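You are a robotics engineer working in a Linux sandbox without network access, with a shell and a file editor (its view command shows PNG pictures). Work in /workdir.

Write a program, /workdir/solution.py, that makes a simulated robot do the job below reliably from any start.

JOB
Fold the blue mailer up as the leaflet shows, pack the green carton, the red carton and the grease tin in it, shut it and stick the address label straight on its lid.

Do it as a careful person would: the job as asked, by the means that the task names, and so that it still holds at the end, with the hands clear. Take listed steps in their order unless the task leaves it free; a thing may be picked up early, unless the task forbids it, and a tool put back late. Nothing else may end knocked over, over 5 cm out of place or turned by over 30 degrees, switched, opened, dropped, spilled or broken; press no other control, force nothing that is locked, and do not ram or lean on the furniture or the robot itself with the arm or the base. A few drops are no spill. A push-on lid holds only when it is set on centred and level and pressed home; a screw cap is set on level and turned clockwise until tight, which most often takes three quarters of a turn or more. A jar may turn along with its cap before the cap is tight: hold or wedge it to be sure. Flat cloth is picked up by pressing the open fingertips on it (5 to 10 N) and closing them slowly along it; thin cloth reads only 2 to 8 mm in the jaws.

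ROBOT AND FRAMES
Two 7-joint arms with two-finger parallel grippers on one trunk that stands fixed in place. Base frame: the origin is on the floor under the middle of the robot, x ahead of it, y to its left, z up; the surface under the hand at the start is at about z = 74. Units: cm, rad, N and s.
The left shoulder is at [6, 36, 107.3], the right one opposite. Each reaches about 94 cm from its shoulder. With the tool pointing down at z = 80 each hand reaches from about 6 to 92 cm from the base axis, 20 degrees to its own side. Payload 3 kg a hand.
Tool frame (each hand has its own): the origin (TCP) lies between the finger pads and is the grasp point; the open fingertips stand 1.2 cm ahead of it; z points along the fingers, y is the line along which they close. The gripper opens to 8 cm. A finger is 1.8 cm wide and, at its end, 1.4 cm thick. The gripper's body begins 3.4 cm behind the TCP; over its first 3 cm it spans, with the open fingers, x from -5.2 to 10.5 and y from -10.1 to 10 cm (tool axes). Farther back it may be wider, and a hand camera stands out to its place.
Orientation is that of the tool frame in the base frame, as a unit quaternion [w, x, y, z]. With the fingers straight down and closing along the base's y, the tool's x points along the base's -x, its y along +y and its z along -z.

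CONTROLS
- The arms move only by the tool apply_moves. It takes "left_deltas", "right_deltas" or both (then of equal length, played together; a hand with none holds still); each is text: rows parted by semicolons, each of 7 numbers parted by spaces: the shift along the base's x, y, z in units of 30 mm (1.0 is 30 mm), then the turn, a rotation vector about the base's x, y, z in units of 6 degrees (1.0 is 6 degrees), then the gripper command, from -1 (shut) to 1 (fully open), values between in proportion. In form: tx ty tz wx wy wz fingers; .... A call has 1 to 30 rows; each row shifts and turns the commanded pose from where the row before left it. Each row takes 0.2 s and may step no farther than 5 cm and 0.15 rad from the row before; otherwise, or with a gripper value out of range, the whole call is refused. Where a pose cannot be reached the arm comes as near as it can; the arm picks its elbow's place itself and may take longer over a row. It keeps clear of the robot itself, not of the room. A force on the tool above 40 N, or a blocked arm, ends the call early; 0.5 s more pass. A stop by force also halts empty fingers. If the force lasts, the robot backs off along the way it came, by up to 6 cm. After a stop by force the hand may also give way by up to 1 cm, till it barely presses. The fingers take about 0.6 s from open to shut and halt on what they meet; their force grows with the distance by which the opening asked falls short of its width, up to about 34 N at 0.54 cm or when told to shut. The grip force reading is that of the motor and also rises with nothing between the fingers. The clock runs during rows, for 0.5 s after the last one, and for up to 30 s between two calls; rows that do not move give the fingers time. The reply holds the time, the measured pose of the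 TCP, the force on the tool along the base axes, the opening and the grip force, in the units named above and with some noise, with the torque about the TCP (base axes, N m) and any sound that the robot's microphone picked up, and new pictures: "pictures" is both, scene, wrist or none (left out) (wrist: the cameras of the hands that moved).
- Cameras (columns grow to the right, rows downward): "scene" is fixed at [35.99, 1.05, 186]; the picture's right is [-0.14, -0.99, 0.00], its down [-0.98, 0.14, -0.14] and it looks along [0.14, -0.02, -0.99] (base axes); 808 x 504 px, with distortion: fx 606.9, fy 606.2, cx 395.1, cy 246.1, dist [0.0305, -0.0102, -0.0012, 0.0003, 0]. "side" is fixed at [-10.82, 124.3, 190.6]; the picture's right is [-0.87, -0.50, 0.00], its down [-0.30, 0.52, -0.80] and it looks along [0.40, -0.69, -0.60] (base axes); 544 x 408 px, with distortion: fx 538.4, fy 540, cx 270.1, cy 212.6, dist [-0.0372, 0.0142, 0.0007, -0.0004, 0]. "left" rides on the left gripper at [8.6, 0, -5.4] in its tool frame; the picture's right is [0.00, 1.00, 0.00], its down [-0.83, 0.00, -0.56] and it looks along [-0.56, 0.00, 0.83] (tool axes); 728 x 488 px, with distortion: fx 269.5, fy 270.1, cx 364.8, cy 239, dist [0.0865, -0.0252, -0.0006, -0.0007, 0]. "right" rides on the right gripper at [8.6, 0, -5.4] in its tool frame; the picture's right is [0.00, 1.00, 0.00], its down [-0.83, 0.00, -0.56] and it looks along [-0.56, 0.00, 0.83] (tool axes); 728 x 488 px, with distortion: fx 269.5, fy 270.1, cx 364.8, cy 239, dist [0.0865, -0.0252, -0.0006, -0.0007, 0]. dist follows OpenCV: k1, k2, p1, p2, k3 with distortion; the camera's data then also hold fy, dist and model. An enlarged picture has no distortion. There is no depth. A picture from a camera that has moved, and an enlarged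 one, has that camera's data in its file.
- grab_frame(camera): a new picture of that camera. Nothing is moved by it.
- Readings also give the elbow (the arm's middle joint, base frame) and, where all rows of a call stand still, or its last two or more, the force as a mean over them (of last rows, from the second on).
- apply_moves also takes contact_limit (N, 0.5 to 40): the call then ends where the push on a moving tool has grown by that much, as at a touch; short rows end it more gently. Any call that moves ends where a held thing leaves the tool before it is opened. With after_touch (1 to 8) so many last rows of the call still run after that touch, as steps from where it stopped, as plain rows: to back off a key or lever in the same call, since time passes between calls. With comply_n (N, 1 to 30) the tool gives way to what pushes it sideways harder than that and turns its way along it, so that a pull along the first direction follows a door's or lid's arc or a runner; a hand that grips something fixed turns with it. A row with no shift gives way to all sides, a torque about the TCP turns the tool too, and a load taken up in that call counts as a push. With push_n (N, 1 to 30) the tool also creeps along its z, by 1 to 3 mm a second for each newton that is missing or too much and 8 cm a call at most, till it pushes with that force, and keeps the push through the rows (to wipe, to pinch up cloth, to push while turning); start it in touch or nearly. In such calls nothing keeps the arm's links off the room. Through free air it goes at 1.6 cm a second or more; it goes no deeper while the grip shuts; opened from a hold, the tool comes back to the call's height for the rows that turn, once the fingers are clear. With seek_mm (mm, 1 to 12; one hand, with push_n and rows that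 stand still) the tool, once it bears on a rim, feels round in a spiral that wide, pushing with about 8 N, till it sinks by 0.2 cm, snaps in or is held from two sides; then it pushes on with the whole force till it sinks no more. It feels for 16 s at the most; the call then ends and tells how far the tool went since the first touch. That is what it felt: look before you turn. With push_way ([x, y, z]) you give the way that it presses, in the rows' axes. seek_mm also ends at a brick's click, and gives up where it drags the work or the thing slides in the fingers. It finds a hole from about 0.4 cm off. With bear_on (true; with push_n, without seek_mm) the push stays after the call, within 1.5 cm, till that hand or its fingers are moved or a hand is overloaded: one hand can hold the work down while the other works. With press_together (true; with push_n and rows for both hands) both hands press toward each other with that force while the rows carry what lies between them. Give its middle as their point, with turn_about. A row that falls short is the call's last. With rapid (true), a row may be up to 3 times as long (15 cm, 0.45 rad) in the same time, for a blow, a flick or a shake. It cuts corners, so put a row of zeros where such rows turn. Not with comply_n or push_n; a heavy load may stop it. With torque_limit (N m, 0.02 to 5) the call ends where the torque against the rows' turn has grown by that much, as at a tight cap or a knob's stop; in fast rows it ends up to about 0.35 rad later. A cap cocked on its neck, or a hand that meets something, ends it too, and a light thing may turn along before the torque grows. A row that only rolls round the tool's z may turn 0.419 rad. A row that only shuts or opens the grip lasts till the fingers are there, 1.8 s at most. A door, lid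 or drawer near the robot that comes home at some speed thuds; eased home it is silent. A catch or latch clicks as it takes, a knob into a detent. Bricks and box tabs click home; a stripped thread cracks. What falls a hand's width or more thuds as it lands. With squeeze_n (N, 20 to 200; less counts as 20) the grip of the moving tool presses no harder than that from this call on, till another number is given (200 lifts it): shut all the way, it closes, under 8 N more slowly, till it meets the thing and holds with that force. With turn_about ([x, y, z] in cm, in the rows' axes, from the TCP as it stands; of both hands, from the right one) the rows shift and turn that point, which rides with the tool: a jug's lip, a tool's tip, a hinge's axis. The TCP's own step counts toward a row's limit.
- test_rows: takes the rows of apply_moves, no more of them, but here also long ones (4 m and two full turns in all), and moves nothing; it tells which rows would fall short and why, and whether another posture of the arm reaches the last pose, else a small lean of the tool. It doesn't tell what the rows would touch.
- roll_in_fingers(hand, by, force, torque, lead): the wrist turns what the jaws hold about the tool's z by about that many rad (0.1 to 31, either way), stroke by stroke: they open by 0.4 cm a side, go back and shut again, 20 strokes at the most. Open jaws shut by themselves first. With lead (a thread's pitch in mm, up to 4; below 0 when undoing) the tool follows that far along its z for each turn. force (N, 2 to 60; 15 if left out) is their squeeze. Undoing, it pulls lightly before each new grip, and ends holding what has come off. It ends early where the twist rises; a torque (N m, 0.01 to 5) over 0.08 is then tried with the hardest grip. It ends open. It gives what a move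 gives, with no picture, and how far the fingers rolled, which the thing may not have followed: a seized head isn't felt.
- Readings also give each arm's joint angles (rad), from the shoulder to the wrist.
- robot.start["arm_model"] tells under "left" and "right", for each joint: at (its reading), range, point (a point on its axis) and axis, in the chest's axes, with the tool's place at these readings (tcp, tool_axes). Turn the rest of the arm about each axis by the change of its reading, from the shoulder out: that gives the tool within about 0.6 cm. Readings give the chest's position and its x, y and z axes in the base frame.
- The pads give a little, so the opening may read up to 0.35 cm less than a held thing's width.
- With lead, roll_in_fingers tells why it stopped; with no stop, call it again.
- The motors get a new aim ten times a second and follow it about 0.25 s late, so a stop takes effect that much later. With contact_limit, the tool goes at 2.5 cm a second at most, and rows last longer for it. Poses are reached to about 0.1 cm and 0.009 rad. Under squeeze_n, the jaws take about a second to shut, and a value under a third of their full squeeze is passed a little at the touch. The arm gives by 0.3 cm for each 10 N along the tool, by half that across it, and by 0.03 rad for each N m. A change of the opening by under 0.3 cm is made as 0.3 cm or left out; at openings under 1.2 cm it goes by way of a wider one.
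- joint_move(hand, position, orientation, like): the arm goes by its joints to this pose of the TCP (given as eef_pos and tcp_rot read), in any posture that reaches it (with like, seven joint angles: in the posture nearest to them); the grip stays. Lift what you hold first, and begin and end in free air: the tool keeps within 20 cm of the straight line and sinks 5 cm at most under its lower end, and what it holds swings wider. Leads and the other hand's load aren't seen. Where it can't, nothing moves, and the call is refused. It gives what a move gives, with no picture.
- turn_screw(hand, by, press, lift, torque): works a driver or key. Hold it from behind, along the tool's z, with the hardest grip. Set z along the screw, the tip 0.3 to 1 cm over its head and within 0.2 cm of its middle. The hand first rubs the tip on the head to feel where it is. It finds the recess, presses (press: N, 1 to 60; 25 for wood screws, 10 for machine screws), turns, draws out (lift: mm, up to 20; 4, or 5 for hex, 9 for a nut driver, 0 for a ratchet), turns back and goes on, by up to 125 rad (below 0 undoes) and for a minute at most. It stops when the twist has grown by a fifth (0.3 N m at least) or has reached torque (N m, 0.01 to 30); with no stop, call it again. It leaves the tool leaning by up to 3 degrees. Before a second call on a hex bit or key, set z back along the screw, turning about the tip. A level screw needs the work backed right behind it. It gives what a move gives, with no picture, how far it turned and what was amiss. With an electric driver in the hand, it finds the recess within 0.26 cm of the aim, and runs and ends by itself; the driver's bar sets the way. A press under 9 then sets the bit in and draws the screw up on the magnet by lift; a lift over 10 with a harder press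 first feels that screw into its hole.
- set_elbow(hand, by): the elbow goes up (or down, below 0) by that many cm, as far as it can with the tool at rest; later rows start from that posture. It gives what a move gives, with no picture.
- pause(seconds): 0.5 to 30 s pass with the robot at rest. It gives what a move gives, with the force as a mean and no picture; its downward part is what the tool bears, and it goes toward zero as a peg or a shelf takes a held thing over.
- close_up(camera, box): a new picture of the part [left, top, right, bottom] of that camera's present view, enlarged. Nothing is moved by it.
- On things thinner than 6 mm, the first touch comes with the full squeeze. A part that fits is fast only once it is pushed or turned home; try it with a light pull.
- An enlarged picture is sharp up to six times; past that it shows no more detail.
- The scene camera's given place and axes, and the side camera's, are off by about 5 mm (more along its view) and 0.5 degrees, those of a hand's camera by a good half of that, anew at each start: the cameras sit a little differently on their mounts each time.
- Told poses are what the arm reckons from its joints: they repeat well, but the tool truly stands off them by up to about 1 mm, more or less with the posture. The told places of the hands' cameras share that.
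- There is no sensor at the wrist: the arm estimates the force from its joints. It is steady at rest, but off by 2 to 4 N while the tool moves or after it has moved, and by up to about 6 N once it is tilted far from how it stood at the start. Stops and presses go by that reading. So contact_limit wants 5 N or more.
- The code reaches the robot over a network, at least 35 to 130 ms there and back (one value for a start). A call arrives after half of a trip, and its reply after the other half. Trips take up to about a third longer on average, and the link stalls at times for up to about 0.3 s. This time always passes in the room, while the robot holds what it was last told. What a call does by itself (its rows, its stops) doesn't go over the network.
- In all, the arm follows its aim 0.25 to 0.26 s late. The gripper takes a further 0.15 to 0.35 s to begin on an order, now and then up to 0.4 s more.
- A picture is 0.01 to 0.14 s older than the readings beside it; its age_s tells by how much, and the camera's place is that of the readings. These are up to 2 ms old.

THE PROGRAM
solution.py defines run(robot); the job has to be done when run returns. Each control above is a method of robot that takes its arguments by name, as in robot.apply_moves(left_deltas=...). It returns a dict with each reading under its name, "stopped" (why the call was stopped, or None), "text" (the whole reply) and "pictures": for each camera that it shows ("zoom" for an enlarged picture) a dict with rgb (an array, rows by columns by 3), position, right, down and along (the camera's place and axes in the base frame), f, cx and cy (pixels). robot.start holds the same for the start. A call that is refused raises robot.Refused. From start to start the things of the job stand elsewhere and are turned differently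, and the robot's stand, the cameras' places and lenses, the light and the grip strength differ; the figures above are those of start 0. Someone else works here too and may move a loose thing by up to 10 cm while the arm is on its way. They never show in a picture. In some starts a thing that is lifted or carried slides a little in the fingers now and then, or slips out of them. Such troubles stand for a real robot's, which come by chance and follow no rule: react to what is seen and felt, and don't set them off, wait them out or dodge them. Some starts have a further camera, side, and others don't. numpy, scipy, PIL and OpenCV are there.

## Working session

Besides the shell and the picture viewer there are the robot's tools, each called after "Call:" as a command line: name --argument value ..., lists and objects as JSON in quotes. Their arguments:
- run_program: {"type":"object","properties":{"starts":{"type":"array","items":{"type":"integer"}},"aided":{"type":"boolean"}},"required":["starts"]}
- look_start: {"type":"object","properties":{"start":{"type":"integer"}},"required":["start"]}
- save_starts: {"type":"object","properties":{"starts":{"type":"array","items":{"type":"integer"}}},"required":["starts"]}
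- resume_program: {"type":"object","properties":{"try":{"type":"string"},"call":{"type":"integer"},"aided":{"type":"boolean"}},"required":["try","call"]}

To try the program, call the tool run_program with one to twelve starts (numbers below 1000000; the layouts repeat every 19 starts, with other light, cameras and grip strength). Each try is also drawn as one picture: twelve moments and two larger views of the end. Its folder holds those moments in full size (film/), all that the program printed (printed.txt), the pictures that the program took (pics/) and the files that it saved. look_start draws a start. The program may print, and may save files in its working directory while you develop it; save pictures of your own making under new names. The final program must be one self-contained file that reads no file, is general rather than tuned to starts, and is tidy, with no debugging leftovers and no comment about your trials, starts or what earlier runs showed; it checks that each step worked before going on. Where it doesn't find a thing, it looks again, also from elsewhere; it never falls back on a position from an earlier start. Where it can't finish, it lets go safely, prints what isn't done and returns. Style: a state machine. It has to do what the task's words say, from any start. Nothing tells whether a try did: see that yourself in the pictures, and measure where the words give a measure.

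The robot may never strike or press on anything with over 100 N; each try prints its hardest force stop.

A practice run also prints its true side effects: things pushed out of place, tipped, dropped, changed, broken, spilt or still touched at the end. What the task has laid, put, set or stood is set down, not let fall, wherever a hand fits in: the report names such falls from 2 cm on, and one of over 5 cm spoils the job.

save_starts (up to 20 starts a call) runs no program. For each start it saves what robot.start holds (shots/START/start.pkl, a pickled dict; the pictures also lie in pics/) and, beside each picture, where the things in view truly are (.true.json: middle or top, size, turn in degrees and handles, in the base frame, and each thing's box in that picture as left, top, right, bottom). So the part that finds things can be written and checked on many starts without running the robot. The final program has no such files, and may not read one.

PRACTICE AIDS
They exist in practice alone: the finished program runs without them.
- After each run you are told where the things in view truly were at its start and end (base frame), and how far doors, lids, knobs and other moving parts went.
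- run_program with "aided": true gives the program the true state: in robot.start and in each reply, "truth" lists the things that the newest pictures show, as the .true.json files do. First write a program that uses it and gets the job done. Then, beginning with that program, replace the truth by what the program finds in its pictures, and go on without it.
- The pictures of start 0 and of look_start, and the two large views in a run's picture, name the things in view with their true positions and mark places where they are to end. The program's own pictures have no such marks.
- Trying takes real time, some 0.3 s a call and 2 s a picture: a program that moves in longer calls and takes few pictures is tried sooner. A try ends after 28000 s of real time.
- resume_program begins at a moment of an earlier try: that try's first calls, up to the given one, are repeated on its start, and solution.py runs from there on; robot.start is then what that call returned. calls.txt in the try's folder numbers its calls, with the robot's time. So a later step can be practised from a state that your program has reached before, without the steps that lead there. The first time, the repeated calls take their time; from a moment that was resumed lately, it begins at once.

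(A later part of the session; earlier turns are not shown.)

```bash
cd /workdir; cat dev/f/34_eyes.py dev/f/40_bench.py dev/f/50_moves.py
```

```text
# ---------------------------------------------------------------- finding the things

FLAT = dict.fromkeys(PANELS, 0.0)
OVERHEAD = rise(1e4)
TABLE_GRID = grid(10, 106, -62, 66, TABLE, 0.5)
MOUNT_SPREAD = (0.5, 0.5, 0.8, 0.5, 0.5, 0.5) + (0.25, 0.25, 0.4, 0.3, 0.3, 0.3) * 2
LOOKOUT = {'left': [Pose(vec(66, 20, 102), tool(0), None)], 'right': [Pose(vec(66, -20, 102), tool(0), None)]}
LABEL_OUT = 3.6                                 # from the TCP to the middle of a label that is held as planned
SPRUNG_TOGETHER = {'floor': 'back', 'left top': 'left inner', 'right top': 'right inner'}


Pinched = namedtuple('Pinched', 'lean aside out droop')     # a held label: its turn, its middle's offset, its bend


def merged(views, colour, points):
    """The most of the colour that any of the views has at each point."""
    return np.nan_to_num(np.fmax.reduce([view.plan(colour, points) for view in views]))


def shadow(frame, folds, eye):
    """The mailer's outlines as they fall on the table when seen from the eye."""
    return [cast(rim, eye, TABLE) for rim in MAILER.outlines(mailer_placing(frame, folds), eye)]


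def search_mailer(evidence, points, near, folds, eye):
    def outlines_at(yaw):
        return [rim - (near.x, near.y) for rim in shadow(Frame(near.x, near.y, yaw), folds, eye)]

    return Frame(*search(evidence, points, outlines_at, near.yaw + np.arange(-48, 49, 4), 1.5)[0])


class Sighting(namedtuple('Sighting', 'frame folds fit')):
    def share(self):
        return self.fit.found / max(self.fit.sought, 100)


def fit_mailer(views, frame, folds, free):
    def read(x):
        return Frame(*x[:3]), dict(zip(PANELS, x[3:]))

    spread = [1, 1, 3] + [12 if name in free else 0.01 if name == 'floor' else 2 for name in PANELS]
    result = fit(MAILER, lambda x: mailer_placing(*read(x)), [frame.x, frame.y, frame.yaw, *map(folds.get, PANELS)],
                 spread, views, (1.2, 0.7, 0.4, 0.25, 0.2))
    frame, fitted = read(result.x)
    return Sighting(frame, dict(folds, **{name: fitted[name] for name in free}), result)


def scan_folds(views, frame, folds, free):
    """Tries each free fold through its range, for the angles at which the mailer best covers the blue."""
    for name in free:
        names = name, SPRUNG_TOGETHER.get(name, name)
        trials = [folds] + [dict(folds, **dict.fromkeys(names, angle)) for angle in np.arange(0.0, 101, 10)]
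        folds = max(trials, key=lambda trial: cover(MAILER, mailer_placing(frame, trial), views))
    return folds


def sight_mailer(views, frame, guesses, free):
    """Starts from each guess at the folds, and tries other places and folds while these fit better."""
    def best_of(starts, *known):
        sightings = [*known] + [fit_mailer(views, *start, free) for start in starts]
        return max(sightings, key=lambda sighting: sighting.fit.merit() + 4 * (sighting is sightings[0]))

    best = best_of((frame, folds) for folds in guesses)
    points = around(frame.origin, 48, 0.5)
    evidence = np.nan_to_num(views[0].plan(BLUE, points), nan=0.4)
    for _ in range(4):
        starts = [(search_mailer(evidence, points, best.frame, folds, views[0].position), folds) for folds in guesses]
        starts = [start for start in starts if start[0].offset_from(best.frame) > 1.2]
        scanned = scan_folds(views, best.frame, best.folds, free)
        if best.frame.offset_from(frame) > 1 or any(abs(scanned[name] - best.folds[name]) > 8 for name in free):
            starts.append((best.frame, scanned))
        before, best = best, best_of(starts, best)
        if best is before:
            break
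    return best


def table_edge(views):
    """The x at which the wood begins."""
    points = grid(12, 56, -36, 36, TABLE, 0.2)
    wood = np.array([view.plan(WOOD, points) for view in views])
    steps = np.nansum(wood[..., 4:] - wood[..., :-4], axis=(0, 1))
    return points[0, 2 + steps.argmax(), 0]


def rear_and_board(views, mailer, edge):
    """The x of the leaflet's foot and the order board's frame, from where no view has bare wood."""
    x, y = TABLE_GRID[..., 0], TABLE_GRID[..., 1]
    blank = silhouette([(rim - TABLE_GRID[0, 0, :2]) / 0.5 for rim in shadow(mailer, FLAT, OVERHEAD)], x.shape)
    taken = np.uint8((merged(views, WOOD, TABLE_GRID) < 0.5) & (blank == 0) & (x > edge))
    taken = cv2.morphologyEx(taken, cv2.MORPH_OPEN, np.ones((5, 5), np.uint8))
    rear = x[(taken > 0) & (x > edge + 35) & (y > -15) & (y < 18)].min(initial=x.max())
    board, score = search(taken * (x < rear), TABLE_GRID, lambda yaw: [turned(BOARD, yaw)], range(0, 180, 4), 1.5)
    if score < 0.4:
        raise Trouble('the order board is not seen')
    return rear, Frame(*board)


class Eyes:
    """Takes the pictures and finds the things in them."""

    def __init__(self, arms):
        self.arms = arms
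        self.cameras = {name: Camera() for name in ('scene',) + HANDS}
        self.overhead = self.table = None

    def view(self, name):
        return View(self.arms.call('grab_frame', camera=name)['pictures'][name], self.cameras[name])

    def close_view(self, point, radius):
        """An enlarged picture from the scene camera round that point."""
        half = vec(1.3, 1) * self.overhead.focal[0] * radius / np.linalg.norm(point - self.overhead.position)
        middle = np.clip(self.overhead.project(point), half, self.overhead.size - half)
        box = np.clip([*(middle - half), *(middle + half)], 0, np.tile(self.overhead.size, 2)).astype(int)
        reply = self.arms.call('close_up', camera='scene', box=box.tolist())
        return View(reply['pictures']['zoom'], self.cameras['scene'])

    def views_of(self, point, radius, hands=HANDS):
        return [self.close_view(point, radius)] + [self.view(hand) for hand in hands]

    def tour(self):
        """Whole pictures from all cameras with the hands parked, and from the hands at their lookouts."""
        self.arms.park()
        views = [self.view(name) for name in self.cameras]
        self.arms.move(LOOKOUT, **FAST)
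        views += [self.view(hand) for hand in HANDS]
        self.arms.park()
        return views

    def survey(self):
        """Finds the flat blank and the bench; the blank also shows how the cameras sit on their mounts."""
        def place(x):
            for camera, mount in zip(self.cameras.values(), x[3:].reshape(-1, 6)):
                camera.mount = mount
            return mailer_placing(Frame(*x[:3]), FLAT)

        views = self.tour()
        self.overhead = views[0]
        for camera in self.cameras.values():
            camera.balance([view for view in views if view.camera is camera])
        rough = search_mailer(merged(views, BLUE, TABLE_GRID), TABLE_GRID, Frame(50, 0, -90), FLAT, OVERHEAD)
        result = fit(MAILER, place, [rough.x, rough.y, rough.yaw] + [0] * len(MOUNT_SPREAD), (5, 5, 10) + MOUNT_SPREAD,
                     views + [self.close_view(rough.to_base((0, 8, 0)), 27)], (2.5, 1.8, 1, 0.5, 0.3, 0.2, 0.2))
        if result.found < max(0.7 * result.sought, 500):
            raise Trouble('the flat mailer is not seen clearly')
        mailer, edge = Frame(*result.x[:3]), table_edge(views[1:])
        rear, board = rear_and_board(views, mailer, edge)
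        self.table = grid(edge - 4, rear, -62, 66, 0, CELL)
        label = LABEL.find(views, self.table + rise(TABLE + FEEDER_TOP))
        if not label:
            raise Trouble('the address label is not seen')
        return mailer, Bench(edge, rear, board, label)

    def find_mailer(self, frame, guesses, free, parked):
        """Its frame and its folds, of which only the free ones are taken from the pictures."""
        flat = min(guesses[-1]['left outer'], guesses[-1]['right outer']) < 45
        middle = frame.to_base((0, 6 if guesses[-1]['back'] < 45 else 2, 5))
        best = sight_mailer(self.views_of(middle, 27 if flat else 18), frame, guesses, free)
        if parked and best.share() < 0.6:
            best = sight_mailer(self.tour(), best.frame, guesses, free)
        if best.share() < (0.5 if parked else 0.3):
            raise Trouble('the mailer is not seen clearly')
        return best.frame, best.folds

    def find(self, shape, near, hands=HANDS):
        """The thing, if it is seen close to that point."""
        return shape.find(self.views_of(near, 14, hands), around(near, 16))

    def seek(self, shape, near):
        """Looks for the thing close to that point, and then over the whole table, also from the lookouts."""
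        return self.find(shape, near) or shape.find(self.tour(), self.table + rise(near[2]))

    def find_held_label(self, hand, watcher, planned):
        """How the label lies in that hand, as the other one sees it."""
        def place(x):
            lean, aside, out, droop, sag = x
            R = pose.R @ rot_y(lean)
            return (R @ rot_x(90 - droop))[None], (pose.p + R @ (aside, sag, LABEL_OUT + out))[None]

        pose, views = self.arms.pose(hand), [self.view(watcher)]
        best = max((fit(LABEL, place, (planned.lean + turn, 0, out, planned.droop, 0.3), (12, 1, 1, 4, 0.15), views,
                        (1.2, 0.7, 0.4, 0.25, 0.15)) for out in (0, 1.2) for turn in (0, -18, 18)), key=Fit.merit)
        return Pinched(*best.x[:4]) if LABEL.is_clear(best) else planned


# ---------------------------------------------------------------- where to work


Block = namedtuple('Block', 'frame half_u half_v')          # something that stands on the table

# For each step: the room that it needs before and behind the mailer's middle, the most x that the
# arms are good for, the wanted y, and the boxes (u0, u1, v0, v1) that the mailer and the hands
# sweep at the height of the order board and at that of the label feeder.
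Stage = namedtuple('Stage', 'before behind most y low high')
FLAT_BLANK = [(-24.2, 24.2, -6, 6), (-15, 17, -6, 30)]
STAGES = {
    'back wall': Stage(5.5, 32, 50.5, 3, FLAT_BLANK, FLAT_BLANK),
    'left wall': Stage(12, 24, 60, 3, [(-26, 0, -6, 21), (-29, 0, -3, 1)], [(0, 24.2, -6, 6)]),
    'right wall': Stage(12, 22, 60, 10, [(-10, 0, -6, 6)], [(0, 34, -11, 17), (0, 25, 0, 24), (0, 40, -3, 2)]),
    'packing': Stage(12, 20, 57, 0, [(-20, 0, -6, 6)], [(0, 16, -20, 10)]),
}


def box_points(u0, u1, v0, v1):
    u, v = np.meshgrid(np.linspace(u0, u1, 16), np.linspace(v0, v1, 8))
    return np.stack([u.ravel(), v.ravel(), np.zeros(u.size)], -1)


def clearance(points, block):
    """How far the nearest of the points (last but one axis) keeps from the block; negative inside."""
    beyond = np.abs(block.frame.from_base(points)[..., :2]) - (block.half_u, block.half_v)
    return (np.linalg.norm(np.maximum(beyond, 0), axis=-1) + np.minimum(beyond.max(-1), 0)).min(-1)


def label_frame(label):
    return Frame(*label.top[:2], wrap(label.yaw, -180, 180))


class Bench:
    """The free table: the x of its front edge and of the leaflet's foot, and what stands at its sides."""

    def __init__(self, edge, rear, board, label):
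        self.edge, self.rear, self.label = edge, rear, label
        self.board = Block(board, 6, 12.5)
        self.feeder = Block(Frame(*label_frame(label).to_base((0, 4.3, 0))[:2], label.yaw), 6, 5.9)

    def height_at(self, point):
        return TABLE + BOARD_TOP * (clearance(point[None], self.board) < 0)

    def place_for(self, step, side):
        """The square place for that step that keeps best clear of the board and the feeder."""
        stage = STAGES[step]
        least = self.edge + stage.before
        most = max(min(self.rear - stage.behind, stage.most + 2), least)
        wanted = vec(min(most, stage.most), stage.y)
        x, y = np.meshgrid(np.arange(most, max(least, wanted[0] - 7) - 0.1, -0.5), np.arange(-14, 26, 0.5))
        places = np.stack([x.ravel(), y.ravel(), np.zeros(x.size)], -1)
        stretch = np.maximum(places[:, 0] + 0.44 * (places[:, 1] - stage.y) - stage.most, 0)
        cost = (self.crowding(places, -90, stage.low, stage.high) + 0.2 * stretch ** 2
                + 0.03 * (places[:, 0] - wanted[0]) ** 2 + 0.004 * (places[:, 1] - wanted[1]) ** 2)
        return Frame(*places[cost.argmin(), :2], -90, side)

    def push_for(self, frame, need):
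        """The shift in u and v that brings the flat blank so much nearer to the edge, clear of the rest."""
        slants = np.linspace(-0.6, 0.6, 13)
        shifts = np.stack([slants, -np.ones(13), np.zeros(13)], -1)
        shifts *= need / -(shifts @ frame.R[0])[:, None]
        cost = self.crowding(frame.to_base(shifts), frame.yaw, FLAT_BLANK, FLAT_BLANK) + 2 * slants ** 2
        return shifts[cost.argmin(), :2]

    def crowding(self, places, yaw, low, high):
        """For each place, a cost that grows as the boxes come nearer to the board or the feeder."""
        cost = 0
        for boxes, block in ((low, self.board), (high, self.feeder)):
            points = np.vstack([box_points(*box) for box in boxes]) @ rot_z(yaw).T
            cost = cost + np.maximum(2.5 - clearance(places[:, None] + points, block), 0) ** 2
        return cost


# ---------------------------------------------------------------- ways of the hands, in the mailer's frame
# They are written for the end at +u; a mirrored frame makes them serve the other end.

def ease_down(pose, depth):
    """Comes down to a pose that just touches, and on by depth, slowly enough not to strike."""
    return [pose.shifted(dz=3), pose.shifted(dz=0.9), pose.shifted(dz=0.4, rows=3), pose.shifted(dz=0.4),
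            pose.shifted(dz=-depth, rows=int(np.ceil((0.4 + depth) / 0.05)))]


def hold_down(u, v, azimuth, lean, roll=0.0, jaws=8.0, depth=0.45):
    """The hover, the way down and the way up of a hand that pins flat card to the table."""
    R, toward = tool(azimuth, lean, roll), vec(cos(azimuth), sin(azimuth), 0)
    touch = tips_at((u, v, 0.15 + FINGER * sin(roll)), R, jaws, corner=(0.85, 0, TIP))
    down = ease_down(touch, depth + 0.15)
    down[-1] = down[-1].shifted(*(-0.25 * (depth + 0.15) * toward))      # the leaning hand gives sideways
    return touch.shifted(dz=12), down, [touch.shifted(dz=0.5, rows=3), touch.shifted(dz=12)]


def front_wall_path(angle):
    """Shut fingers get under the front wall, which stands at that angle, and fold it well past upright."""
    def under_edge(fold, reach, rows=3, back=0.0):
        edge = (6.5, -HALF_DEPTH - WALL * cos(fold) - back, WALL * sin(fold))
        return tips_at(edge, tool(-90, 17), 0, rows, corner=(-0.87, 0, TIP - reach))

    def on_face(fold, lean, lever, rows=3, gap=0.0):
        return touching('front', {'front': fold}, tool(-90, lean), 0, 6.5, lever, rows, gap, (1, -1))

    if angle < 55:
        fold = [under_edge(angle, -3, 1, 2), under_edge(angle, 1.9, 2, 1), under_edge(angle, 1.9, 2, 0.3)]
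        fold += [under_edge(*leg) for leg in ((8, 1.7, 4), (20, 1.45), (30, 1.25), (45, 1.0), (60, 1.2))
                 if leg[0] > angle]
    else:
        fold = [on_face(60, 20, 5.5, 3, 1.0).shifted(dz=4), on_face(60, 20, 5.5, 3, 1.0)]
    fold += [on_face(a, lean, 5.5) for a, lean in ((75, 22), (90, 25), (110, 30), (125, 30), (135, 30))]
    fold += [on_face(a, 30, -3.9 / cos(a)) for a in (140, 146, 152)]
    back = [on_face(a, lean, 5.2, 2) for a, lean in ((135, 30), (120, 30), (100, 25), (85, 22), (70, 20))]
    return fold, back + [tips_at((9, -9.5, 9.5), tool(-90, 10), 0)]


def wall_grip(front, u, lean, height=5.5):
    """The pose in which the aid hand pinches the front wall from above."""
    return Pose(on_panel('front', {'front': front}, u, -HALF_DEPTH - height, CARD / 2),
                rot_x(90 - front) @ tool(180, lean), 0)


def tipped(pose, angle):
    """The pose swung up with the floor about the back crease."""
    return pose.turned(rot_x(-angle), (0, HALF_DEPTH, CARD / 2))


def floor_raised(grip, angles):
    """Ways of the hand on the front wall that swing the floor up; the wall bends outward on the way."""
    return [tipped(grip.turned(rot_x(0.35 * angle), (0, -HALF_DEPTH, CARD / 2)), angle).using(0, 2)
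            for angle in angles]


def behind_tuck(back, lever=4.0, rows=2, gap=0.0):
    """Shut fingers behind the tuck flap, which hold the back wall and the lid at that angle."""
    folds = {'back': back, 'lid': np.interp(back, (40, 80), (0, 12)), 'tuck': 3}
    return touching('tuck', folds, tool(0, 18), 0, 4, lever, rows, gap, (1, -1))


def on_back_ear(ear, back, rows=2, gap=0.0):
    """One open finger behind the back ear. The push also raises a back wall that leans."""
    azimuth, outward, forward, along, lever, raised = (
        np.interp(ear, (0, 20, 35, 50, 65, 90, 120, 140), column) for column in (
            (-5, -30, -52, -75, -92, -103, -108, -108), (28, 26, 21, 15, 10, 6, 2, 0),
            (3, 10, 12, 12, 12, 14, 16, 18), (8.8, 8.8, 9.2, 9.6, 9.8, 10, 10, 10),
            (4, 4, 4, 4, 3.9, 3.8, 3.8, 3.8), (2, 9, 10, 10, 8, 3, -1, -4)))
    folds = {'back': back + raised * (back < 85), 'right back ear': ear}
    return touching('right back ear', folds, leaning(azimuth, outward, forward), 8, along, lever, rows, gap)


def on_front_ear(ear, rows=2, gap=0.0):
    return touching('right front ear', {'front': 89, 'right front ear': ear}, tool(-90), 8, -9.0, 3.3, rows, gap)


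def under_side(u, rows=2):
    return tips_at((u, -1, 4.35), tool(-90, 0, 28), 0, rows, corner=(0, FINGER, TIP))


def on_inner_wall(outer, roll_in, roll, lever, jaws=0.0, rows=2):
    folds = {'right outer': outer, 'right top': roll_in / 2, 'right inner': roll_in / 2}
    return touching('right inner', folds, tool(-90, 0, roll), jaws, 0, lever, rows)


def astride_side(u, z, roll, jaws, width=None, rows=3):
    """The jaws astride the side wall, with the outer finger's pad at (u, z)."""
    width = jaws if width is None else width
    setback = 2.2 if roll < 0 else 0.0
    return tips_at((u, 0, z + setback), tool(-90, 0, roll), jaws, rows, corner=(0, -width / 2, TIP - setback))


def side_rolled(outer, roll_in):
    """A finger behind the inner wall raises the side and rolls it over as far as leaves the back ear free."""
    up = [on_inner_wall(angle, roll_in, np.interp(angle, (32, 42, 65, 90), (28, 25, 25, 15)), 4.7)
          for angle in np.linspace(outer, 90, 6)]
    over = [on_inner_wall(90, angle, 15, 4.7, 7) for angle in np.linspace(min(roll_in + 6, 58), 58, 4)]
    return up + [over[0].using(7, 6)] + over[1:]


def side_embraced(outer):
    """The jaws come down over a side that is rolled in but leans outward, and bring it upright along its arc."""
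    def at_ridge(angle, gap=0.0):
        u, _, z = on_panel('right outer', {'right outer': angle}, 16.85, 0)
        return astride_side(u + gap, z - 0.9, np.interp(angle, (45, 85), (32, 15)), 5.6 + gap)

    start = at_ridge(outer, 1.5)
    return [start.shifted(dz=9, rows=1), start] + [at_ridge(angle) for angle in np.linspace(outer, 85, 5)]


def behind_far_wing(back, rows=3, gap=0.0):
    """The aid hand's shut fingers behind the lid's wing, where they push the back wall upright."""
    point = on_panel('left wing', {'back': back}, -13, 18.8) + vec(0, FINGER + gap, 0)
    return tips_at(point, tool(180, 15), 0, rows)


def on_wing(wing, rows=2, gap=0.0):
    azimuth, outward, forward = (
        np.interp(wing, (0, 30, 60, 90, 120, 160), column) for column in (
            (-55, -70, -90, -95, -97, -97), (12, 9, 5, 0, 0, 0), (0, 3, 6, 10, 15, 22)))
    return touching('right wing', {'back': 89.5, 'right wing': wing}, leaning(azimuth, outward, forward),
                    8, 18.8, 4.4, rows, gap)


def tuck_pinch(tuck, jaws=0.0, rows=2, off=0.0):
    point = on_panel('tuck', {'back': 89.5, 'tuck': tuck}, 5, 28.6 + off, CARD / 2)
    return Pose(point, rot_x(tuck) @ tool(0), jaws, rows)


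def on_tuck_edge(tuck, rows=2, above=0.0):
    """The front finger on the tuck flap's edge, the other behind the lid."""
    folds = {'back': 89.5, 'lid': np.interp(tuck, (25, 45, 90), (0, 2, 5)), 'tuck': tuck}
    return tips_at(on_panel('tuck', folds, 0, 29.88) + rise(above), tool(0), 6.3, rows, corner=(0, 4.05, TIP))


def astride_ridge(lid, tuck, tilt, slack=0.0, reach=1.0, rows=3):
    """The jaws astride the tuck crease: one fingertip on the tuck flap, the other on the lid."""
    ridge = on_panel('lid', {'back': 89.5, 'lid': lid}, 0, RIDGE, CARD / 2)
    slope = lid - 0.5 - tilt
    flap = 180 - slope - tuck
    depth = reach * min(4.3 * cos(slope), 5.2 * cos(flap))
    front = -(depth * sin(max(flap, 0)) + CARD / 2) / cos(flap)
    rear = (depth * sin(slope) + CARD / 2) / cos(slope) + slack
    tips = ridge + rot_x(tilt) @ vec(0, (front + rear) / 2, -depth)
    return tips_at(tips, rot_x(tilt) @ tool(0), rear - front, rows)


def on_lid(lid, jaws, rows=3):
    """The rear fingertip on the lid, 4.3 cm behind the tuck crease."""
    point = on_panel('lid', {'back': 89.5, 'lid': lid}, 0, RIDGE - 4.3)
    return tips_at(point, tool(0), jaws, rows, corner=(0, -jaws / 2, TIP))


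def label_pinch(u, v, z, pitch, lean, jaws, rows=3):
    """The fingers pitched toward +v, with the lower one's tip at (u, v, z), and leant in the plane of their pads."""
    pose = tips_at((u, v, z), rot_x(90 - pitch) @ tool(0), jaws, rows, corner=(0, jaws / 2, TIP))
    return pose._replace(R=pose.R @ rot_y(-lean))


def label_laid(held, pitch):
    """The way of a hand that sets the label's far end on the lid and swings down round it; and its way off."""
    length, slope = LABEL_OUT + held.out + 4 - TIP, pitch + held.droop
    lowest = np.degrees(np.arcsin((FINGER * cos(pitch) + 0.25) / length))
    lay = []
    for share in (0, 0.35, 0.7, 1):
        angle = slope + share * (lowest - slope)
        chord = length * (1 - np.radians(slope - angle) ** 2 / 10) - 0.15 * share
        v, z = 4.1 - chord * cos(angle), RIM + chord * sin(angle)
        lay.append(label_pinch(LABEL_U - held.aside, v, z, pitch, held.lean, 0, 4))
    loose = label_pinch(LABEL_U - held.aside, v, z, pitch, held.lean, 1.5)
    return lay, [loose.using(1.5, 7)] + [loose.shifted(0, -back, back / 20) for back in (0.5, 1.2, 2.2, 4)]


def way_out(pose, frame):
    """From a pose in the base frame: there, back along the fingers till above the walls, then aside and up."""
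    here = frame.take(pose)
    clear = here.shifted(*(-np.clip(10.5 - here.p[2], 3, 8) * here.R[:, 2]), rows=3)
    aside = clear.shifted(np.clip(24 - clear.p[0], 0, 14), 3 * np.sign(clear.p[1] - 4), 10)
    return [frame.place(waypoint) for waypoint in (here, clear, aside)]


def frame_held(pose, grip, frame):
    """Where a thing that had that frame has gone with the hand, from the grip to the pose (base frame)."""
    turn = rotvec(pose.R @ grip.R.T)[2]
    return Frame(*(pose.p + rot_z(turn) @ (frame.origin - grip.p))[:2], frame.yaw + turn)
```

```bash
cd /workdir; sed -n 1,330p dev/f/60_job.py
```

```text
# ---------------------------------------------------------------- the job

SWING = (((7, 118, 4), (12, 118, 9), (18, 118, 15), (26, 118, 23)),      # lid, tuck flap, the hand's tilt
         ((35, 117, 28), (43, 116, 24), (50, 115, 19), (58, 114, 14)),
         ((63, 113, 10), (68, 111, 6), (72, 109, 3)))
SHUT = {'lid': 91.0, 'tuck': 88.5}
RESUME = {'back_wall': 'square_up'}            # where a state that was cut short is taken up again
PATIENCE = 15           # how often a state may be entered

# For each of the goods: its place on the floor, how far off its middle and how deep it is gripped.
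Slot = namedtuple('Slot', 'u v off_centre depth')
SLOTS = {'green carton': Slot(2.9, 0.65, 0.95, 0.85),
         'red carton': Slot(-2.9, 0.65, 0.95, 0.85),
         'grease tin': Slot(0.0, -0.3, 0.0, 1.2)}


Stuck = namedtuple('Stuck', 'x y z turn')


def locked(end):
    """The folds of a finished end of the mailer."""
    return {end + ' outer': 89.6, end + ' top': 92.5, end + ' inner': 87.0,
            end + ' front ear': 89.5, end + ' back ear': 89.5, 'front': 89.5, 'back': 89.5}


class Job:
    """The state machine. A state checks whether its step is done, does it if not, and names the next state."""

    def __init__(self, robot):
        self.arms = Arms(robot)
        self.eyes = Eyes(self.arms)
        self.mailer = self.bench = self.interrupted = None
        self.folds, self.hoped = dict(FLAT), {}
        self.places = {}                # where each of the goods was last seen or laid
        self.side = -1                  # the end whose wall is next
        self.squeezes = 0               # how often that wall has been pressed home
        self.lean = 0.0                 # of the hand that holds one of the goods or the label
        self.visits = Counter()
        self.to_do = ['fold the mailer', *(f'pack the {name}' for name in SLOTS), 'shut the lid', 'stick the label']

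    def run(self):
        state = 'survey'
        while state != 'done' and self.visits[state] < PATIENCE:
            self.visits[state] += 1
            try:
                state = getattr(self, state)()
            except Trouble as trouble:
                print(f'{state}: {trouble}')
                if state != 'recover':
                    self.interrupted = RESUME.get(state, state)
                state = 'recover'

    # -------- moving and looking

    def go(self, frame, work=None, aid=None, **options):
        paths = {}
        for hand, path in ((frame.work, work), (frame.aid, aid)):
            if path is not None:
                paths[hand] = [frame.place(pose) for pose in ([path] if isinstance(path, Pose) else path)]
        self.arms.move(paths, **options)

    def expect(self, *loose, **hoped):
        """Notes which folds the step may change, and the angles that it works toward."""
        self.hoped = dict(hoped, **{name: self.folds[name] for name in loose})

    def look(self, *free):
        """Measures the mailer's place and the named folds anew, with the hands where they are."""
        self.mailer, self.folds = self.eyes.find_mailer(self.mailer, [self.folds], free, parked=False)

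    def stand_back(self, in_doubt=False):
        """Parks the hands and sees what the step has done."""
        self.arms.park()
        guesses = [dict(self.folds, **self.hoped)] + [self.folds] * in_doubt
        self.mailer, self.folds = self.eyes.find_mailer(self.mailer, guesses, tuple(self.hoped), parked=True)
        self.folds['floor'] *= self.folds['floor'] > 6

    def approach(self, side, work=None, aid=None):
        """Brings the hands to their hovers, makes sure that the mailer is still there, and gives its frame."""
        before = self.mailer
        self.go(before.facing(side), work, aid, **FAST)
        self.look()
        if self.mailer.offset_from(before) > 1.0:
            raise Trouble('the mailer has been moved')
        return self.mailer.facing(side)

    def is_at_mailer(self, point):
        return (np.abs(self.mailer.from_base(point)[:2]) < (9, HALF_DEPTH)).all()

    def tick_off(self, part):
        self.to_do = [other for other in self.to_do if other != part]

    # -------- holding the mailer by its front wall

    def hold_card(self, hand, name='mailer'):
        self.arms.confirm_hold(hand, name, 0.12, 0.8)

    def take_front_wall(self, side, u, lean):
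        grip, floor = wall_grip(self.folds['front'], u, lean), self.folds['floor']
        frame = self.approach(side, aid=self.round_the_lid(grip) + [tipped(grip.shifted(0, -1, 9, jaws=4), floor)])
        self.go(frame, aid=[tipped(pose, floor) for pose in (
            grip.shifted(0, -0.4, 3, jaws=4), grip.shifted(0, -0.4, jaws=4, rows=3), grip.using(4), grip.using(0, 5))])
        self.hold_card(frame.aid)
        return frame, grip

    def leave_front_wall(self, frame, grip):
        self.go(frame, aid=grip.using(3.5))
        clear = grip.shifted(*(-3 * grip.R[:, 2]), jaws=3.5, rows=3)
        self.go(frame, aid=[clear.shifted(0, -0.5), grip.shifted(-2, -2, 9, jaws=3.5)] + self.round_the_lid(grip))

    def round_the_lid(self, grip):
        return [grip.shifted(-10, -5, 15, jaws=4)] if self.folds['back'] > 60 else []

    def anchor(self, side):
        """Takes the front wall of the finished box, coming in front of the wings; also gives the way back."""
        grip = wall_grip(89.5, -5, 0, 4.8)
        way = [grip.shifted(*shift, jaws=3.4) for shift in ((-12, -7, 15), (0, -5, 7), (0, -0.5, 4.4))]
        frame = self.approach(side, aid=way[:2])
        self.go(frame, aid=[way[2], grip.shifted(dv=-0.5, jaws=3.4, rows=4), grip.using(3.4, 2), grip.using(0, 5)])
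        self.hold_card(frame.aid)
        return frame, grip, [grip.using(3.4, 4)] + [grip.shifted(*shift, jaws=3.4) for shift in (
            (0, -0.8, 0), (0, -0.8, 4.4), (0, -7, 6), (-12, -7, 15))]

    def carry(self, frame, grip, goal, lift):
        """Takes the mailer by its front wall to the goal, its back edge trailing on the table."""
        self.go(frame, aid=grip.shifted(dz=lift, rows=4))
        self.folds['floor'] = 0.0
        try:
            self.go(goal, aid=grip.shifted(dz=lift), step=2, turn=3.4)
        finally:
            self.mailer = frame_held(self.arms.pose(frame.aid), frame.place(grip), frame)
        if self.arms.touch_down(goal.aid, goal.place(grip)) > 0.15:          # the wall has slid in the jaws
            loose = goal.take(self.arms.aim[goal.aid]).using(1.6, 4)
            self.go(goal, aid=[loose, grip.using(1.6, 3), grip.using(0, 5)])
            self.hold_card(goal.aid)
        else:
            self.go(goal, aid=grip)

    # -------- states: the front and back walls

    def survey(self):
        self.mailer, self.bench = self.eyes.survey()
        self.places = dict.fromkeys(SLOTS, self.bench.board.frame.to_base(rise(BOARD_TOP + GOOD_HEIGHT)))
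        return 'front_wall'

    def near_side(self):
        return 1 if self.mailer.yaw < -90 else -1

    def overhang_lacking(self):
        corner = self.mailer.facing(self.near_side()).to_base((6.5, -HALF_DEPTH - WALL, 0))
        return corner[0] - self.bench.edge + 3.2

    def overhang(self):
        """Pushes the blank by its side flaps till the front wall stands out over the table's edge."""
        need = self.overhang_lacking()
        if need < 0.8:
            return 'front_wall'
        self.expect()
        touches = [tips_at((16.6, 7.95, 0.17), tool(0, -18), 0), tips_at((-16.6, 7.95, 0), tool(180), 0)]
        frame = self.approach(1, *[touch.shifted(dz=10) for touch in touches])
        du, dv = self.bench.push_for(frame, need)
        self.go(frame, *[ease_down(touch, 0.15) for touch in touches])
        ways = []
        for hand, touch in zip((frame.work, frame.aid), touches):
            level = frame.from_base(self.arms.pose(hand).p)[2] + 0.07
            start = touch.shifted(0, 0, level - touch.p[2], rows=2)
            end = start.shifted(du, dv - 0.7)
            ways.append([start, start.shifted(dv=-0.7), end.using(0, int(need / 0.35) + 3),
                         end.shifted(0, 0.6, 0.3), end.shifted(0, 0.6, 10)])
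        self.go(frame, *ways)
        self.mailer = Frame(*frame.to_base((du, dv, 0))[:2], frame.yaw)
        self.stand_back()
        return 'overhang'

    def front_wall(self):
        """One hand pins the floor while the other gets under the front wall and folds it over."""
        if self.folds['front'] > 78:
            return 'square_up'
        if self.folds['front'] < 25 and self.overhang_lacking() >= 0.8:
            return 'overhang'
        self.expect(front=87.0, **{end + ' front ear': -12.0 for end in END.values()})
        hover, down, up = hold_down(-2.5, 1.9, 90, 22)
        fold, back = front_wall_path(self.folds['front'])
        frame = self.approach(self.near_side(), tips_at((6.5, -15.5, 9), tool(-90, 12), 0), hover)
        self.go(frame, aid=down)
        self.go(frame, fold)
        self.arms.wait(15)
        self.go(frame, back)
        self.go(frame, [tips_at((15, -3.5, 10), tool(-80), 0), tips_at((21, 1, 17), tool(-45), 0)], up)
        self.stand_back()
        return 'front_wall'

    def square_up(self):
        """Sets the blank square, where the back wall can be worked on."""
        if self.folds['back'] > 62 and not self.folds['floor']:
            return 'side_wall'
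        goal = self.bench.place_for('back wall', self.near_side())
        if self.mailer.offset_from(goal) < 2.0 + self.folds['floor'] / 10:
            return 'back_wall'
        self.expect('floor', 'back', 'front')
        frame, grip = self.take_front_wall(goal.side, -3, 0)
        self.carry(frame, grip, goal, 3.5)
        self.leave_front_wall(goal, grip)
        self.stand_back()
        return 'square_up'

    def back_wall(self):
        """Starts the back crease by swinging the floor up, then folds the wall over by the lid."""
        self.expect('lid', 'front', floor=0.0, back=78.0)
        frame, grip = self.take_front_wall(1, -6.5, 20)
        if self.folds['back'] < 38:
            self.start_back_crease(frame, grip)
        back = self.folds['back']
        self.go(frame, aid=floor_raised(grip, [angle for angle in (45, 35, 25, 15, 5) if angle < self.folds['floor']]
                                        + [0]))
        self.folds['floor'] = 0.0
        self.go(frame, [tips_at((9, 26, 24), tool(0, 18), 0), behind_tuck(back - 9, 5, gap=1),
                        behind_tuck(back - 3, 5, 3)])
        self.leave_front_wall(frame, grip)
        hover, down, up = hold_down(-20.5, 0, 180, 10, depth=0.6)
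        self.go(frame, aid=[hover] + down)
        self.go(frame, [behind_tuck(angle, np.interp(angle, (42, 90), (5, 3.6)))
                        for angle in (50, 60, 70, 85, 95, 105, 115, 125, 132, 137) if angle > back])
        self.arms.wait(15)
        self.go(frame, [behind_tuck(angle) for angle in (125, 110, 95, 80, 70, 62)]
                + [tips_at((7, 17, 28), tool(0, 18), 0)])
        self.go(frame, tips_at((24, 10, 28), tool(0), 0), up)
        self.stand_back()
        return 'square_up'

    def start_back_crease(self, frame, grip):
        other = frame.facing(-1)
        hover, down, up = hold_down(-7.5, 9.3, 90, 22, 8, jaws=0)
        self.go(other, aid=hover, **FAST)
        self.go(other, aid=down)
        self.go(frame, aid=floor_raised(grip, [angle for angle in (5, 12, 20, 30, 40, 50, 60, 70, 77, 83)
                                               if angle > self.folds['floor']]))
        self.folds.update(floor=44.0, back=45.0)
        self.arms.wait(10)
        self.go(frame, aid=floor_raised(grip, (72, 60, 50, 44)))
        self.go(other, aid=up + [tips_at((-20, 18, 25), tool(180), 0)])

    # -------- states: the side walls

    def side_wall(self):
        """Folds the ears of one end in, and rolls its side wall over them till the tabs click home."""
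        end, first = END[self.side], self.side < 0
        outer, roll_in = self.folds[end + ' outer'], self.folds[end + ' top'] + self.folds[end + ' inner']
        if outer > 76 and (self.arms.clicks >= 2 or self.squeezes >= 2 and roll_in > 150):
            self.folds.update(locked(end))
            self.side, self.squeezes, self.arms.clicks = -self.side, 0, 0
            return 'side_wall' if first else 'centre'
        self.expect('lid', **locked(end))
        goal = self.bench.place_for(end + ' wall', self.side)
        frame, grip = self.take_front_wall(self.side, -5.5, 15 if first else 21)
        self.carry(frame, grip, goal, 1.5)
        self.look(*['back'] * first)
        frame = self.mailer.facing(self.side)
        grip = frame.take(goal.place(grip))
        onward = [on_inner_wall(90, angle, 15, 4.7, 7) for angle in (69, 80)] + [astride_side(11.6, 5.6, 15, 7)]
        if outer < 30:
            self.fold_ears(frame)
            self.get_under_side(frame, grip)
            self.go(frame, side_rolled(32, 14))
        elif roll_in < 80 and outer < 76:                       # it has sprung back half way
            start = on_inner_wall(outer - 25, roll_in, 25, 4.8)
            self.go(frame, [start.shifted(2, 0, 10), start] + side_rolled(outer - 10, roll_in))
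        else:
            onward = side_embraced(outer)
        if first:
            self.leave_front_wall(frame, grip)
            self.prop_back_wall(frame)
        self.go(frame, onward)
        self.lock_side(frame)
        if first:
            self.go(frame, aid=tips_at((-20, 8, 21), tool(180), 0))
        else:
            self.leave_front_wall(frame, grip)
        self.stand_back()
        return 'side_wall'

    def fold_ears(self, frame):
        back_ear, front_ear = (f'{END[frame.side]} {name}' for name in ('back ear', 'front ear'))
        back = self.folds['back']
        if self.folds[back_ear] < 68:
            start, last = on_back_ear(0, back, 3, gap=1.2), on_back_ear(72, back)
            self.go(frame, [start.shifted(7, 0, 12, rows=1), start.shifted(4, 0, 2, rows=1), start])
            self.go(frame, [on_back_ear(ear, back) for ear in (0, 20, 35, 50, 65, 90, 110, 125, 140, 146)])
            self.folds[back_ear] = 81.0
            self.arms.wait(5)
            self.go(frame, [on_back_ear(110, back), on_back_ear(90, back), last, last.shifted(1, -4, 8, R=tool(-90))])
        if self.folds[front_ear] < 65:
            start, last = on_front_ear(-12, 3, gap=0.8), on_front_ear(65)
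            self.go(frame, [start.shifted(dz=7, rows=1), start]
                    + [on_front_ear(ear) for ear in (-12, 0, 20, 40, 60, 80, 100, 120, 140)])
            self.folds[front_ear] = 78.0
            self.arms.wait(5)
            self.go(frame, [on_front_ear(110), on_front_ear(85), last, last.shifted(1, 0, 12)])
        self.look(*['back'] * (frame.side < 0), back_ear, front_ear)
        if min(self.folds[back_ear], self.folds[front_ear]) < 55:
            raise Trouble('an ear is not folded in')

    def get_under_side(self, frame, grip):
        """Lifts the mailer till a finger gets under the side flap, and sets it down again."""
        def lifted(share, rows=2):
            up = max(share, 0)
            tilt = rot_x(12 * up * first) @ rot_y(-4 * up)
            return grip.turned(tilt, grip.p).shifted(dz=(7 if first else 4.6) * share, rows=rows)

        first = frame.side < 0
        self.go(frame, under_side(28).shifted(dz=12), [lifted(0.3, 3), lifted(1, 5)])
        self.go(frame, [under_side(26), under_side(23.5, 5)])
        self.go(frame, [under_side(u, 3) for u in (23.3, 22.9, 22.4, 22.0)],
                [lifted(share) for share in (0.6, 0.3, 0.1, -0.02)])

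    def prop_back_wall(self, frame):
        start = behind_far_wing(self.folds['back'] - 8, 2, gap=2)
        self.go(frame, aid=[start.shifted(-7, -12, 6), start.shifted(-7, 0, 2), start]
                + [behind_far_wing(back) for back in (70, 80, 88, 90)])

    def lock_side(self, frame):
        """Sinks the jaws astride the wall, shuts them on it and rocks them till both tabs are home."""
        self.go(frame, [astride_side(11, 5.5, 15, 6.2), astride_side(10.5, 5.4, 15, 5.4),
                        astride_side(10.4, 4.5, 12, 5.4), astride_side(10.3, 3.1, 0, 5.4, rows=4)])
        self.go(frame, [astride_side(10.1, 3.2, 0, jaws) for jaws in (4.6, 3.8, 3.0, 2.2)])
        self.go(frame, astride_side(10, 3.2, 0, 0, 1.6))
        for roll in (3, 5, 7, 9):
            self.go(frame, astride_side(10, 3.2, roll, 0, 1.0))
            if self.arms.opening(frame.work) < 1.0:
                break
        self.go(frame, [astride_side(10, 3.2, -roll, 0, (0.92 + 2.2 * sin(roll)) / cos(roll))
```

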